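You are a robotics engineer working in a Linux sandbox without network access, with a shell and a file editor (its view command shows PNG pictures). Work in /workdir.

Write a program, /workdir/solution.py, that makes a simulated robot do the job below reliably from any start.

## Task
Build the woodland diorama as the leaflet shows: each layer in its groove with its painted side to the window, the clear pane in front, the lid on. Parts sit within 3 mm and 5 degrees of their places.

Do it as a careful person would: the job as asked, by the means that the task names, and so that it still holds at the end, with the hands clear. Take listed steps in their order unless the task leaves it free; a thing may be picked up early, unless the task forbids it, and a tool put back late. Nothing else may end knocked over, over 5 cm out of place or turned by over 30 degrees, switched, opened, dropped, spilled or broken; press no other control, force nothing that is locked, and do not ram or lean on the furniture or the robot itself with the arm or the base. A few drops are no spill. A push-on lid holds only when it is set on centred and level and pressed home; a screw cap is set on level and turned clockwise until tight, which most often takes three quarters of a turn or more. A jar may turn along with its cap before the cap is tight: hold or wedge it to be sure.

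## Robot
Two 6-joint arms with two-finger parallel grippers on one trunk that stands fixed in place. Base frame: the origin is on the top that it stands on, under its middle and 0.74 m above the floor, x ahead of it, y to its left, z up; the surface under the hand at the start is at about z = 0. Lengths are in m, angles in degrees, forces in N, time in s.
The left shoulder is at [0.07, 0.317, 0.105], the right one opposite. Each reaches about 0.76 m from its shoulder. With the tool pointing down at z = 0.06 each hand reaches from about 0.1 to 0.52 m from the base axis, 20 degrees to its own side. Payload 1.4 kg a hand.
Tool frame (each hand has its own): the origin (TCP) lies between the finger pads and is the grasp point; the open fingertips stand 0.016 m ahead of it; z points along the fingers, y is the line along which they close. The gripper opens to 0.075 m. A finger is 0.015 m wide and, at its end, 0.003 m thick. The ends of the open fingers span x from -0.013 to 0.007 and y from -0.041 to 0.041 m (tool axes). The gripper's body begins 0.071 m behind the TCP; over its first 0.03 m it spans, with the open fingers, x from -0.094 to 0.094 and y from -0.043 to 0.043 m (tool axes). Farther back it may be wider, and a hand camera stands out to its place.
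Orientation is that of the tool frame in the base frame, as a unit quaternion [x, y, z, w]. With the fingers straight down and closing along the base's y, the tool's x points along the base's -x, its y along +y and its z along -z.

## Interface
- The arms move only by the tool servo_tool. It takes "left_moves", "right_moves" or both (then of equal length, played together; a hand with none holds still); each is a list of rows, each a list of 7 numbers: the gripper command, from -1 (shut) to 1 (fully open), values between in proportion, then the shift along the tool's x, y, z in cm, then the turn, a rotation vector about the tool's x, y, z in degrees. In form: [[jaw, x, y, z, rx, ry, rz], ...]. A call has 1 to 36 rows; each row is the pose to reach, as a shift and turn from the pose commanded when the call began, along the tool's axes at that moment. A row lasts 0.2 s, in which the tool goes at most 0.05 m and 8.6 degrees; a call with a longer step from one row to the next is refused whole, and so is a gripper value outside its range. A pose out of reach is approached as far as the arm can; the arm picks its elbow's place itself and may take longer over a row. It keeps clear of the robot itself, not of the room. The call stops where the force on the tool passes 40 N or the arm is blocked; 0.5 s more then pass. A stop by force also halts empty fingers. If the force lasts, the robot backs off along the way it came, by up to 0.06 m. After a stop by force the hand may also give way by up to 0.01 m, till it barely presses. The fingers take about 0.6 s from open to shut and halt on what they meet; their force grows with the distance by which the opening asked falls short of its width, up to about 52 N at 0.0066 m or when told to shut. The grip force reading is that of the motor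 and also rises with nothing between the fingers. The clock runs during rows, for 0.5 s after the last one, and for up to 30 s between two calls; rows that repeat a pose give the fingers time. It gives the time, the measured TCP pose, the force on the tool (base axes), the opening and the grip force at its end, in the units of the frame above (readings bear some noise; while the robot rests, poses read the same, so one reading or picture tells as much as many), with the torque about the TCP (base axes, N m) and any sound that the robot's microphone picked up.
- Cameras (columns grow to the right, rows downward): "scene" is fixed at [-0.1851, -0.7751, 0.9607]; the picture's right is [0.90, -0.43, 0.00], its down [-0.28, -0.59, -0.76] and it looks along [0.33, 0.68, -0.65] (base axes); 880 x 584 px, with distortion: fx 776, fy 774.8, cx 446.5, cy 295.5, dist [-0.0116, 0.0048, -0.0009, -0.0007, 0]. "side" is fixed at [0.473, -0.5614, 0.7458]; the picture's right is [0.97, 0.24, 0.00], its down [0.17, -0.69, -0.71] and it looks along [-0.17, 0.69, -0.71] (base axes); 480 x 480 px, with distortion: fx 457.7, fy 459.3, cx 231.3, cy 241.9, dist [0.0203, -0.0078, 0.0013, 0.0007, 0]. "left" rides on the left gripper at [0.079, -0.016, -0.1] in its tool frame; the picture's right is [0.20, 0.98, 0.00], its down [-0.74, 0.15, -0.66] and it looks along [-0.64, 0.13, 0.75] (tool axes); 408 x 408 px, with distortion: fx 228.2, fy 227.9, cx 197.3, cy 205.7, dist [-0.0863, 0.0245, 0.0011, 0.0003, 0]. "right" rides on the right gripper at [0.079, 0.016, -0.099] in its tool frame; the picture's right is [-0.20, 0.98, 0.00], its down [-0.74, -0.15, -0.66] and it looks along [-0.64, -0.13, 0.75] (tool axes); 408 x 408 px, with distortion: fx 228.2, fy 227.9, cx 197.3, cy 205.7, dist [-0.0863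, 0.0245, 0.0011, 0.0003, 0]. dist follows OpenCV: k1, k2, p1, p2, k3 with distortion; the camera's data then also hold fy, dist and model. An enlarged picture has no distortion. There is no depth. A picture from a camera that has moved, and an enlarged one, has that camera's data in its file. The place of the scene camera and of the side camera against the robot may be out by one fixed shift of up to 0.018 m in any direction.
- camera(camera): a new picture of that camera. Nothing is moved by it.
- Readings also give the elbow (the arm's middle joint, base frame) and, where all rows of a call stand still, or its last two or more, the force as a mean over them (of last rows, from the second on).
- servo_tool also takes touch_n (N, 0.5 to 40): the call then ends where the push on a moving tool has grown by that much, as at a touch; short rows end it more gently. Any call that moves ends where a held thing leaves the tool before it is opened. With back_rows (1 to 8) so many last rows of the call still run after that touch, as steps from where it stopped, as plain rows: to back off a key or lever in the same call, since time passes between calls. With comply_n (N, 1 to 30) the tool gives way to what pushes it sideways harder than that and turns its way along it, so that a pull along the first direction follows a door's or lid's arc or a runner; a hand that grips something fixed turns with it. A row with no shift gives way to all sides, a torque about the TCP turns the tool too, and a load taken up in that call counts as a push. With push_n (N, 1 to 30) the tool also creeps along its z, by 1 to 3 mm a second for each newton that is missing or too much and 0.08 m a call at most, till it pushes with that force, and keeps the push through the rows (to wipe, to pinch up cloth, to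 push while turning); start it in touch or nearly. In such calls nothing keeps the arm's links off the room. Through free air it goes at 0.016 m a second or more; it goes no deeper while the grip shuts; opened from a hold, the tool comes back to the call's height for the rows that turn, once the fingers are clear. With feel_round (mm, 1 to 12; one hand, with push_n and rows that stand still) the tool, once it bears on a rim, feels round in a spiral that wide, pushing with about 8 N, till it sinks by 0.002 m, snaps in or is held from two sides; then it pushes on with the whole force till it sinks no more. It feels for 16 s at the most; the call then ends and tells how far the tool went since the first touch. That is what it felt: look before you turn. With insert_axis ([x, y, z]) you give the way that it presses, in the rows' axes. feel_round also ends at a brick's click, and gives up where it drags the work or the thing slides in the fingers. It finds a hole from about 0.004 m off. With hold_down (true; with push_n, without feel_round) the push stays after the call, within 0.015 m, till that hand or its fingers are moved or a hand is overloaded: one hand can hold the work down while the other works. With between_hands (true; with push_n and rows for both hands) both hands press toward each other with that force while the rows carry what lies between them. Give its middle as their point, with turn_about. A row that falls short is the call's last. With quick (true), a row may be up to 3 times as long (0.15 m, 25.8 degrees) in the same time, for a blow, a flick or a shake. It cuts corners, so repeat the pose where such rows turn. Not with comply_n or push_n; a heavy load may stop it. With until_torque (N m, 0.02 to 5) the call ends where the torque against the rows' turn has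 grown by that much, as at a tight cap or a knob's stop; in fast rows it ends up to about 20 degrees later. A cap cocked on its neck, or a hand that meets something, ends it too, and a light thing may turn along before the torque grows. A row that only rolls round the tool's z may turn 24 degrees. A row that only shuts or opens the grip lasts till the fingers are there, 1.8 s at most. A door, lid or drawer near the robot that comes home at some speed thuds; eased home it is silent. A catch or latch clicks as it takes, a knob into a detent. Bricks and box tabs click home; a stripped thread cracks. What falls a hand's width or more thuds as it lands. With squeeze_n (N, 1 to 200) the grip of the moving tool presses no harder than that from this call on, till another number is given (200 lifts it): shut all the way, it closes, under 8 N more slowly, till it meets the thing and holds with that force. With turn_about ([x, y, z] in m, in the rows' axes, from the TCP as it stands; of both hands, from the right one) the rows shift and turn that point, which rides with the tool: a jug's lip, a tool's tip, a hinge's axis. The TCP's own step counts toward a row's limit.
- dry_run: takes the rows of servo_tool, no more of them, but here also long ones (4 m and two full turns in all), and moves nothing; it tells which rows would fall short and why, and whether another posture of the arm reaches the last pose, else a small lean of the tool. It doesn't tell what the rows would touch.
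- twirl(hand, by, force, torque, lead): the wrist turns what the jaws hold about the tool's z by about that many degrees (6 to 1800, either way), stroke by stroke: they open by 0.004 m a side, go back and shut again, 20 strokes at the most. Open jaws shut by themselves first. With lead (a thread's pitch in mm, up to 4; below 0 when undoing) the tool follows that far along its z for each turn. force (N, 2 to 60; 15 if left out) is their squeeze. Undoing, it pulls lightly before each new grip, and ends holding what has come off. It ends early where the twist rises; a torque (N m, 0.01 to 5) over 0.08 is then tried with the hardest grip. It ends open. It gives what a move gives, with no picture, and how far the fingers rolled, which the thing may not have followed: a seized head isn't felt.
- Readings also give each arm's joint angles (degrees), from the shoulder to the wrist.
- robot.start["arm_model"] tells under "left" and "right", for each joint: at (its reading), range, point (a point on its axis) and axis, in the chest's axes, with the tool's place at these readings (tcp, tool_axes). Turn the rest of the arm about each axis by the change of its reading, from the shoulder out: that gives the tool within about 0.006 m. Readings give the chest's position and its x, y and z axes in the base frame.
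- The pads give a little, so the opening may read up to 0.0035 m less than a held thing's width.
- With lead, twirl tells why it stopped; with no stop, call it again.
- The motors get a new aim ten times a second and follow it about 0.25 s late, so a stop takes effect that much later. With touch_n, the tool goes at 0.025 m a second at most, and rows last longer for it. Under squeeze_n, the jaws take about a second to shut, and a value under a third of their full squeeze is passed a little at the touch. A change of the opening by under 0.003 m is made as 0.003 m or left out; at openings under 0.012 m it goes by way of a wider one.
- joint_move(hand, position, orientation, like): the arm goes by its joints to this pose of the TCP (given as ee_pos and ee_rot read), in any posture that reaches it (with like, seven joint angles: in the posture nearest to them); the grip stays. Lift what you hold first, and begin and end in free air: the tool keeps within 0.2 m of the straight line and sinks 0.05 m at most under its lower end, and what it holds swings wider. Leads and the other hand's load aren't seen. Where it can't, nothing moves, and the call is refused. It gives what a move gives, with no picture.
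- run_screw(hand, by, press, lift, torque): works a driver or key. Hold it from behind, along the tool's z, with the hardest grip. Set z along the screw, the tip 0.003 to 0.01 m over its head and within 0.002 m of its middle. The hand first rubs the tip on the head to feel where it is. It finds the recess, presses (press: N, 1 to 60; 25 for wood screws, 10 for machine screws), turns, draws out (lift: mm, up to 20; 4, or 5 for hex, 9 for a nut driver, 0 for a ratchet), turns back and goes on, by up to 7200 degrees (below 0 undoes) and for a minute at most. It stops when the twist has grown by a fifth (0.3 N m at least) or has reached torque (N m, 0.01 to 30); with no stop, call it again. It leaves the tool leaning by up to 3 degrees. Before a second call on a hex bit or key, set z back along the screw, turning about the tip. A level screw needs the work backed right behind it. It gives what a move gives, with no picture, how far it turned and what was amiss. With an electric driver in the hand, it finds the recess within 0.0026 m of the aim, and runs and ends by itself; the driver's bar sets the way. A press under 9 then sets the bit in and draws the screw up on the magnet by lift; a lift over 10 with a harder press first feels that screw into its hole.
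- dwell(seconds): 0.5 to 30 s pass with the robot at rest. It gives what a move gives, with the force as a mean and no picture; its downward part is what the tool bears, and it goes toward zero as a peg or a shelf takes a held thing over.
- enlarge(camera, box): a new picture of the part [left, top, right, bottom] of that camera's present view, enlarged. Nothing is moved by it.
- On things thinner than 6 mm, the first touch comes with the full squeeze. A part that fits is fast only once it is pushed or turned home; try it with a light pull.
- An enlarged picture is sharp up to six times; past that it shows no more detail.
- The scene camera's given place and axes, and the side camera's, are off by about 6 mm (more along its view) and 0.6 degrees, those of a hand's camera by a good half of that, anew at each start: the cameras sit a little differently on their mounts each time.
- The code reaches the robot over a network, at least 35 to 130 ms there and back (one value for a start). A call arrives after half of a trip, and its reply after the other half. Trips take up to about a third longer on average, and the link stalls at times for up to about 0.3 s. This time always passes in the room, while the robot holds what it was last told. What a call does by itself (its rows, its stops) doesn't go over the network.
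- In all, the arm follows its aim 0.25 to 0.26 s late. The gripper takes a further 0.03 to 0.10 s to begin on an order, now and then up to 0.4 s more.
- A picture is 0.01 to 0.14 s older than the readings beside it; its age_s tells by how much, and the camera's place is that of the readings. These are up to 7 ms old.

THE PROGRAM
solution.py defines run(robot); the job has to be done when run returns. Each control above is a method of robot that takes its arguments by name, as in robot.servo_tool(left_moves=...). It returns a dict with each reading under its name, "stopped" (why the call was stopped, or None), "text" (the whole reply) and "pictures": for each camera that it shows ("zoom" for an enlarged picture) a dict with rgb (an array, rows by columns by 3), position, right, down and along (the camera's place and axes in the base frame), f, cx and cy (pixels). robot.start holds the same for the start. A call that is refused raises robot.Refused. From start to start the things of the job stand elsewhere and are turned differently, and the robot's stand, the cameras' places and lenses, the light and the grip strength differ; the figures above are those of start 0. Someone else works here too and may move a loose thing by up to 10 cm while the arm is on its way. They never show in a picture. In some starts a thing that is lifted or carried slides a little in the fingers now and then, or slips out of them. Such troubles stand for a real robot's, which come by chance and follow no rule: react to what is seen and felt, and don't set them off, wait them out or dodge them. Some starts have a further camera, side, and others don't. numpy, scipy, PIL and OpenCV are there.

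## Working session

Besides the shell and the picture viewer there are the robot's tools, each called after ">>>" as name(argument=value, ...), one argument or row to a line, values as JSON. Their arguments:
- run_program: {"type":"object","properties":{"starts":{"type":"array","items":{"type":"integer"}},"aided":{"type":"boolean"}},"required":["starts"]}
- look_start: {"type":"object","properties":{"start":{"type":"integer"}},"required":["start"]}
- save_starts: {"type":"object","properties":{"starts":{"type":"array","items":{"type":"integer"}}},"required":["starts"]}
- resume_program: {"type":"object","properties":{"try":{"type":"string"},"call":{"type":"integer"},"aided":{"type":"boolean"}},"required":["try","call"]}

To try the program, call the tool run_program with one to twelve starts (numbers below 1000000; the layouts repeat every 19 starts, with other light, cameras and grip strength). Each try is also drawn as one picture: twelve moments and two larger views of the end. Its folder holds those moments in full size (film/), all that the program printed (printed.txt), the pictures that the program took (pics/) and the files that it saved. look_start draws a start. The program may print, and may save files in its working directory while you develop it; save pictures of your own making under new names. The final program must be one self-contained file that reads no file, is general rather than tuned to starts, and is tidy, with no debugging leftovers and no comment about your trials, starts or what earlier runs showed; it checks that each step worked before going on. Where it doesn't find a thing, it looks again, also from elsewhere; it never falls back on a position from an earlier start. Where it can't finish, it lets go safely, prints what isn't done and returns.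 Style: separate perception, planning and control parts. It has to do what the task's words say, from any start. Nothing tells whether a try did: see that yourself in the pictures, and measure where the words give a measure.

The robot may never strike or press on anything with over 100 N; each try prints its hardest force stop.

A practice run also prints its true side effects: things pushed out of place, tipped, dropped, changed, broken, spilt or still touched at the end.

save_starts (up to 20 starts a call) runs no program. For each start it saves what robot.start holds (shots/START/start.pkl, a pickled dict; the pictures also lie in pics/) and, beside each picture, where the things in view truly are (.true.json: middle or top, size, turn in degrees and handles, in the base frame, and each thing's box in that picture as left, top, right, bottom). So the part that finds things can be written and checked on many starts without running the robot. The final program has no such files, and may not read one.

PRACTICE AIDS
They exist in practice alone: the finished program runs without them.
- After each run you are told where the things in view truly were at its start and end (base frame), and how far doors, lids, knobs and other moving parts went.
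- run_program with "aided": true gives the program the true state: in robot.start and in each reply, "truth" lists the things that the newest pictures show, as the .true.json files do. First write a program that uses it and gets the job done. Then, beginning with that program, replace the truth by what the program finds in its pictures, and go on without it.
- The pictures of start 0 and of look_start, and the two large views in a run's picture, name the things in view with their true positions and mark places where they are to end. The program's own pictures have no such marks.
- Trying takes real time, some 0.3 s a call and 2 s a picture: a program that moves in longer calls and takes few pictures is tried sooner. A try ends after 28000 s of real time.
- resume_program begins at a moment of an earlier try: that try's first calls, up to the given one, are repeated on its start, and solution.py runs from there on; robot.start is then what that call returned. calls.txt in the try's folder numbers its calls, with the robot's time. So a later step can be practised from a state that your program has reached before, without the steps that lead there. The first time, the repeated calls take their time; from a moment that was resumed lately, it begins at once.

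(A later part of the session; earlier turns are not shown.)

```bash
cd /workdir && cat dev/debug.py dev/x3.py dev/t_rescue.py dev/drops.py dev/sub.py dev/dry.sh; cat dev/xlib.py; ls runs | tr '\n' ' '
```

```text
# ---- debug harness (development only)
import pickle, time, traceback, builtins
np.set_printoptions(precision=1, suppress=True, linewidth=200)
_LOG=[]; _T0=time.time(); _J={'notes':[]}; _F=open('debug.txt','w')
def print(*a):
    builtins.print(*a,file=_F,flush=True)
    if str(a[0]).startswith(('Setback','Not done','Gave')): _J['notes'].append(str(a[0]).replace('Setback: ','').replace('the ','')[:60])
def _tw(m): return np.round(pose_to_twist(m)*[1000,1000,1000,57.3,57.3,57.3],1)+0.0
def _wrap(cls,name,after=None,before=None):
    f=getattr(cls,name,None)
    if f is None: return
    def g(self,*a,**k):
        if before: before(self,*a,**k)
        r=f(self,*a,**k)
        if after: after(self,r,*a,**k)
        return r
    setattr(cls,name,g)
_views={}
def _fit(w,f,view,name,*a,**k):
    if not hasattr(view,'_d'): view._d=dict(camera=view.camera,cast=view.cast,jpg=cv2.imencode('.jpg',view.rgb,[1,92,cv2.IMWRITE_JPEG_SAMPLING_FACTOR,cv2.IMWRITE_JPEG_SAMPLING_FACTOR_444])[1],pose=view.pose,focal=view.focal,centre=view.centre,dist=view.dist)
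    st=RANDOM.bit_generator.state
    c=w.sight(view,name).colour_match(f.pose) if f.count else []
    RANDOM.bit_generator.state=st
    print(f'    fit#{len(_LOG)} {view.camera} {name} {f.score:.2f} n{f.count} c{np.mean(c) if len(c) else -1:.2f}/{len(c)}',_tw(inverse(w.in_camera(view.camera,name)())@f.pose))
    _LOG.append(dict(view=view._d,name=name,fit=tuple(f),world=_snap(w),call=_J['n']))
def _snap(w): return dict(mean=w.mean.copy(),cov=w.cov.astype(np.float32),places=dict(w.places),things={k:tuple(v) for k,v in w.things.items()},missing=set(w.missing),motors=dict(w.motors),opening=dict(w.opening),mounts=w.mounts)
_wrap(World,'fit',_fit)
_wrap(Job,'__init__',lambda j,r,*a:_J.update(j=j))
_ALL=[c for c in list(globals().values()) if isinstance(c,type) and c.__name__ in('Job','Scout','Hands','Builder')]
for _c in _ALL:
  for _n in ('survey','pick','seat','hand_over','take_stock','press_home','locate','set_down','stand_up','check_seated','find_part','pick_up','finish'):
    _wrap(_c,_n,before=lambda j,*a,_n=_n,**k:print(f'{_n} {[x for x in a if isinstance(x,str)]} t={j.arms.readings["time_s"]} real={time.time()-_T0:.0f} call={_J["n"]}'))
  _wrap(_c,'watch',lambda j,r,name,*a,**k:print('  off seat',_tw(inverse(SEATS[name])@j.world.relative(name,'case')),'in hand',_tw(twist_to_pose(j.world.value(name)))))
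  def _grip(j,r,hand,name):
    t=j.world.relative(hand,name); print('  grip',hand,'pinch',apply(t,[0,0,PINCH])*1000,'z',t[:3,2].round(2).tolist(),'w',j.arms.readings[hand+'_width'],j.arms.readings[hand+'_grasp_force'])
  _wrap(_c,'close_on',_grip)
  _wrap(_c,'check_seated',lambda j,r,name:(print('  SEATED',name,_tw(inverse(SEATS[name])@j.world.relative(name,'case')))))
  _wrap(_c,'survey',lambda j,r:[print('  ',n,t.parent,_tw(j.world.relative(n,t.parent))) for n,t in j.world.things.items()])
_wrap(Arms,'settle',lambda s,r,*a,**k:print(f'  settled {r*1000:.1f} in',_J['n']-_J['s']),lambda *a,**k:_J.update(s=_J['n']))
class _Spy:
    def __init__(s,r): s._r=r; _J['n']=0; _J['calls']=[]
    def __getattr__(s,n):
        f=getattr(s._r,n)
        if n in('start','Refused'): return f
        def g(**k):
            z=f(**k); _J['n']+=1
            if n=='servo_tool':
                h='left' if 'left_moves' in k else 'right'; a=_J['j'].arms; row=np.array(k[h+'_moves'][-1]); aim=a.aim[h]@twist_to_pose(np.r_[row[1:4]/100,np.radians(row[4:])])
                print(f'      call{_J["n"]} {h} rows{len(k[h+"_moves"])} lag',solve_joints(h,aim)-solve_joints(h,read_pose(z,h)),f'strain {gap(aim,read_pose(z,h))[0]*1000:.1f}','F',z[h+'_ft_force'],'w',z[h+'_width'],z['stopped'] or '')
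                extra=[l for l in z['text'].split('\n') if not l.startswith(('left_','right_','chest','time_s','truth')) and l.strip() and 'joints allow' not in l]
                if extra: print('      TEXT',' / '.join(extra)[:400])
                _J['calls'].append((k,aim,{a:b for a,b in z.items() if a not in('pictures','text')},_J['n']))
            if z.get('truth') and z.get('pictures'): _J.setdefault('truth',[]).append((_J['n'],z['truth']))
            return z
        return g
_run=run
def _revive(robot,name):
    """A Job in the state in which an earlier try ended."""
    import glob
    L=pickle.load(open(glob.glob(f'/workdir/runs/{name}/log.pkl')[0],'rb')); now=robot.start
    robot.start=L['start']; j=Job(robot); w=j.world; s=L['end']; _J['start']=L['start']
    w.mean=s['mean'].copy(); w.cov=s['cov'].astype(float); w.places=dict(s['places']); w.things={k:Thing(*v) for k,v in s['things'].items()}; w.motors=dict(s['motors']); w.opening=dict(s['opening']); w.missing=set(s['missing'])
    a=j.arms
    if 'arms' in L: a.aim,a.jaw=L['arms']
    else:
        for k,_,z,n in L['calls']:
            h='left' if 'left_moves' in k else 'right'; row=np.array(k[h+'_moves'][-1]); a.aim[h]=a.aim[h]@twist_to_pose(np.r_[row[1:4]/100,np.radians(row[4:])]); a.jaw[h]=row[0]
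            if z['stopped']: a.aim={h:read_pose(z,h) for h in HANDS}
    a.readings=now if 'left_ee_pos' in now else L['calls'][-1][2]; w.note_readings(a.readings)
    j.done=[n for n in SEATS if w.things.get(n) and w.things[n].parent=='case']
    return j
def run(robot):
    try: _run(_Spy(robot))
    except Exception as e: print(traceback.format_exc()[-900:]); _J['notes'].append('EXC '+repr(e)[:100])
    w=_J['j'].world
    for h in HANDS: print(h,*[f'{k} {np.round(w.value((h,k)),2).tolist()}' for k in ('offset','sag','slack')],_tw(twist_to_pose(w.value((h,'mount')))))
    pickle.dump(dict(log=_LOG,calls=_J['calls'],truth=_J.get('truth'),end=_snap(w),arms=(_J['j'].arms.aim,_J['j'].arms.jaw),start=_J.get('start') or dict(robot.start)),open('log.pkl','wb'))
    builtins.print(f'done={len(_J["j"].done)} real={time.time()-_T0:.0f} cpu={time.process_time():.0f} calls={_J["n"]}',' | '.join(_J['notes'])[-500:])
# collects glimpses of parts let go in mid-carry
_rg=np.random.default_rng(int(time.time()*1e6)%2**32); _D={'left':None}
_send=Arms.send
def _dropping(a,hand,aims,**k):
    if _D['left'] is not None and a.world.riders(hand):
        if _D['left']<len(aims):
            n=_D['left']; _D['left']=None; aims=list(aims[max(0,n-30):n+2]) if n<=30 else (_send(a,hand,aims[:n-10]),list(aims[n-10:n+2]))[1]; aims+=aims[-1:]*2
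            tw=pose_to_twist(inverse(a.aim[hand])@np.array(aims)); jaw=np.full(len(aims),-1.); jaw[-5:]=.3 if 'lid' in a.world.riders(hand) else -.3
            a.readings=a.robot.servo_tool(**{hand+'_moves':np.c_[jaw,100*tw[:,:3],np.degrees(tw[:,3:])].tolist()}); a.aim[hand]=aims[-1]
            if a.readings['stopped']: a.aim_at_readings()
            a.open_to(hand,.07); a.open_to(hand,0); raise Stopped('INJECTED')
        _D['left']-=len(aims)
    return _send(a,hand,aims,**k)
Arms.send=_dropping
def _vd(view): return dict(camera=view.camera,cast=view.cast,jpg=cv2.imencode('.png',view.rgb)[1],pose=view.pose,focal=view.focal,centre=view.centre,dist=view.dist)
def _truth_of(n,k):
    return [t for _,ts in _J['truth'][k:] for t in (ts['things'] if isinstance(ts,dict) else ts) if n.split()[0] in t['name'].split() and 'board' not in t['name']]
def _run(robot):
    j=Job(robot); j.survey(); w,a=j.world,j.arms; out=[]
    for n in _rg.permutation([_rg.choice(['blue layer','clear pane']),*_rg.choice(list(LAYERS)[1:7],2,replace=False),'lid'][:3+(_rg.random()<.6)]):
        n=str(n)
        try:
            j.pick(n); _D['left']=int(_rg.integers(3,9)); j.install(n)
        except Trouble as t: print('T',t)
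        _D['left']=None
        if not j.holder(n): continue
        P=w.pose(n); site=apply(P,MODELS[n].middle)*(1,1,0); del w.things[n]; k=len(_J['truth'])
        for h in HANDS: a.travel(h,raised(w.joints(h)[0]*.5+SIDE[h]*15)); a.open_to(h,0)
        w.missing.add(n)
        G=j.look_round(site,.18,[]); T=_truth_of(n,k); m=len(G)
        if T: G+=j.look_round(np.array(T[-1]['centre']),.08,G)
        w.missing.discard(n)
        out.append(dict(name=n,last=P,site=site,truth=T[-1:],first=m,glimpses=[(_vd(v),_snap(x)) for v,x in G])); print('DROP',n,site*1000,T[-1:])
        pickle.dump(out,open('drops.pkl','wb'))
from drops import *
import time
D=drops('018*')
def describe(r):
    T=r.way[-1]; k='bar' if r.opening>.025 else 'rim'
    return f'{r.cost:.1f} {r.hand[0]} {k} tip{np.round(apply(r.held,(0,0,FINGERTIP))*1000).astype(int)} pitch{gap(T,r.held)[1]:.0f} p{r.press*1000:.0f} lift{np.round(r.lift*100).astype(int)}'
for i in map(int,sys.argv[1:]):
    d=D[i]; n=d['name']; w=glimpses(d)[-1][1]; w.missing=set(); P=pickle.load(open(f'fits/fall{i}.pkl','rb'))[0]; w.put(n,None,P,spread(2,1.5)); t0=time.time()
    try: o=choose_grip(w,n)[0] if n=='lid' else describe(plan_rescue(w,n))
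    except Trouble as t: o='NONE '+str(np.round(apply(P,(0,0,.05)),3))
    print(i,n[:3],f'{time.time()-t0:.0f}s',' '.join(o.split()),flush=True)
from common import *
def drops(pat='017*'):
    out=[]
    for f in sorted(glob.glob(f'/workdir/runs/{pat}/drops.pkl')):
        L=pickle.load(open(f.replace('drops.pkl','log.pkl'),'rb'))
        for d in pickle.load(open(f,'rb')): d['L']={'start':L['start']}; d['run']=f.split('/')[-2]; out.append(d)
    return out
def glimpses(d): return [(logview(v),restore(d['L'],s)) for v,s in d['glimpses']]
def crop(v,w,c,r=.11,size=200,im=None):
    p=apply(inverse(w.camera_pose(v.camera)),c); px=v.pixels(p); k=size/(2*r*v.focal[0]/p[2])
    return cv2.warpAffine(v.rgb if im is None else im,np.array([[k,0,size/2-k*px[0]],[0,k,size/2-k*px[1]]]),(size,size),flags=cv2.INTER_CUBIC), lambda q:(v.pixels(apply(inverse(w.camera_pose(v.camera)),q))-px)*k+size/2
def sub(f,a,b):
    import glob
    f=glob.glob('/workdir/src/'+f+'*')[0] if '/' not in f else f
    s=open(f).read(); assert s.count(a)==1,(f,a,s.count(a)); open(f,'w').write(s.replace(a,b))
export OMP_NUM_THREADS=1 OPENBLAS_NUM_THREADS=1; cd /workdir/dev
python3 t_dry2.py $1 0 1 2 3 5 6 7 8 9 > /tmp/p1.txt 2>&1 &
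python3 t_dry2.py $1 10 11 12 13 14 15 16 17 18 > /tmp/p2.txt 2>&1; wait; cat /tmp/p1.txt /tmp/p2.txt
def best_tool(w,h,tools,opening,without):
    sp=Space(w,h,opening,without); best=None
    for T in tools:
        q=solve_joints(h,shift(z=[.008,.04])@T); m=min(sp.margin(q).min(),15)+1000*min(sp.clearance(q).min(),.005)
        if best is None or m>best[0]: best=(m,T)
    print('best tool',best[0]); return best[1]
def down(p,yaw,tilt=0): return pose(p)@turn('z',yaw)@turn('y',180+tilt)@shift(z=-FINGERTIP)
_shots=[]
def shot(j,cam,n=None):
    v=j.eyes.close_up(cam,[n]) if n else j.eyes.whole(cam); _shots.append(cv2.resize(v.rgb,(int(v.rgb.shape[1]*300/v.rgb.shape[0]),300),interpolation=cv2.INTER_AREA))
    W=max(s.shape[1] for s in _shots); ims=[np.pad(s,((0,0),(0,W-s.shape[1]),(0,0))) for s in _shots]; c=4 if W<350 else 3; ims+=[ims[0]*0]*(-len(ims)%c)
    cv2.imwrite('/workdir/v/x.png',np.vstack([np.hstack(ims[i:i+c]) for i in range(0,len(ims),c)])[:,:,::-1]); cv2.imwrite('x.png',np.vstack([np.hstack(ims[i:i+c]) for i in range(0,len(ims),c)])[:,:,::-1])
002_start12 002_start18 003_start3 004_start12 004_start5 005_start15 006_start7 008_start3 009_start12 009_start3 010_start2 010_start3 011_start0 011_start2 012_start2 013_start100 013_start101 013_start102 013_start103 013_start104 013_start105 013_start95 013_start96 014_start106 014_start107 014_start108 014_start109 014_start110 014_start111 014_start112 014_start113 014_start116 014_start117 014_start121 014_start123 015_start16 016_start16 017_start1 017_start11 017_start13 017_start18 017_start5 017_start8 018_start0 018_start1 018_start10 018_start12 018_start14 018_start17 018_start2 018_start3 018_start5 018_start6 018_start7 018_start9 
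```

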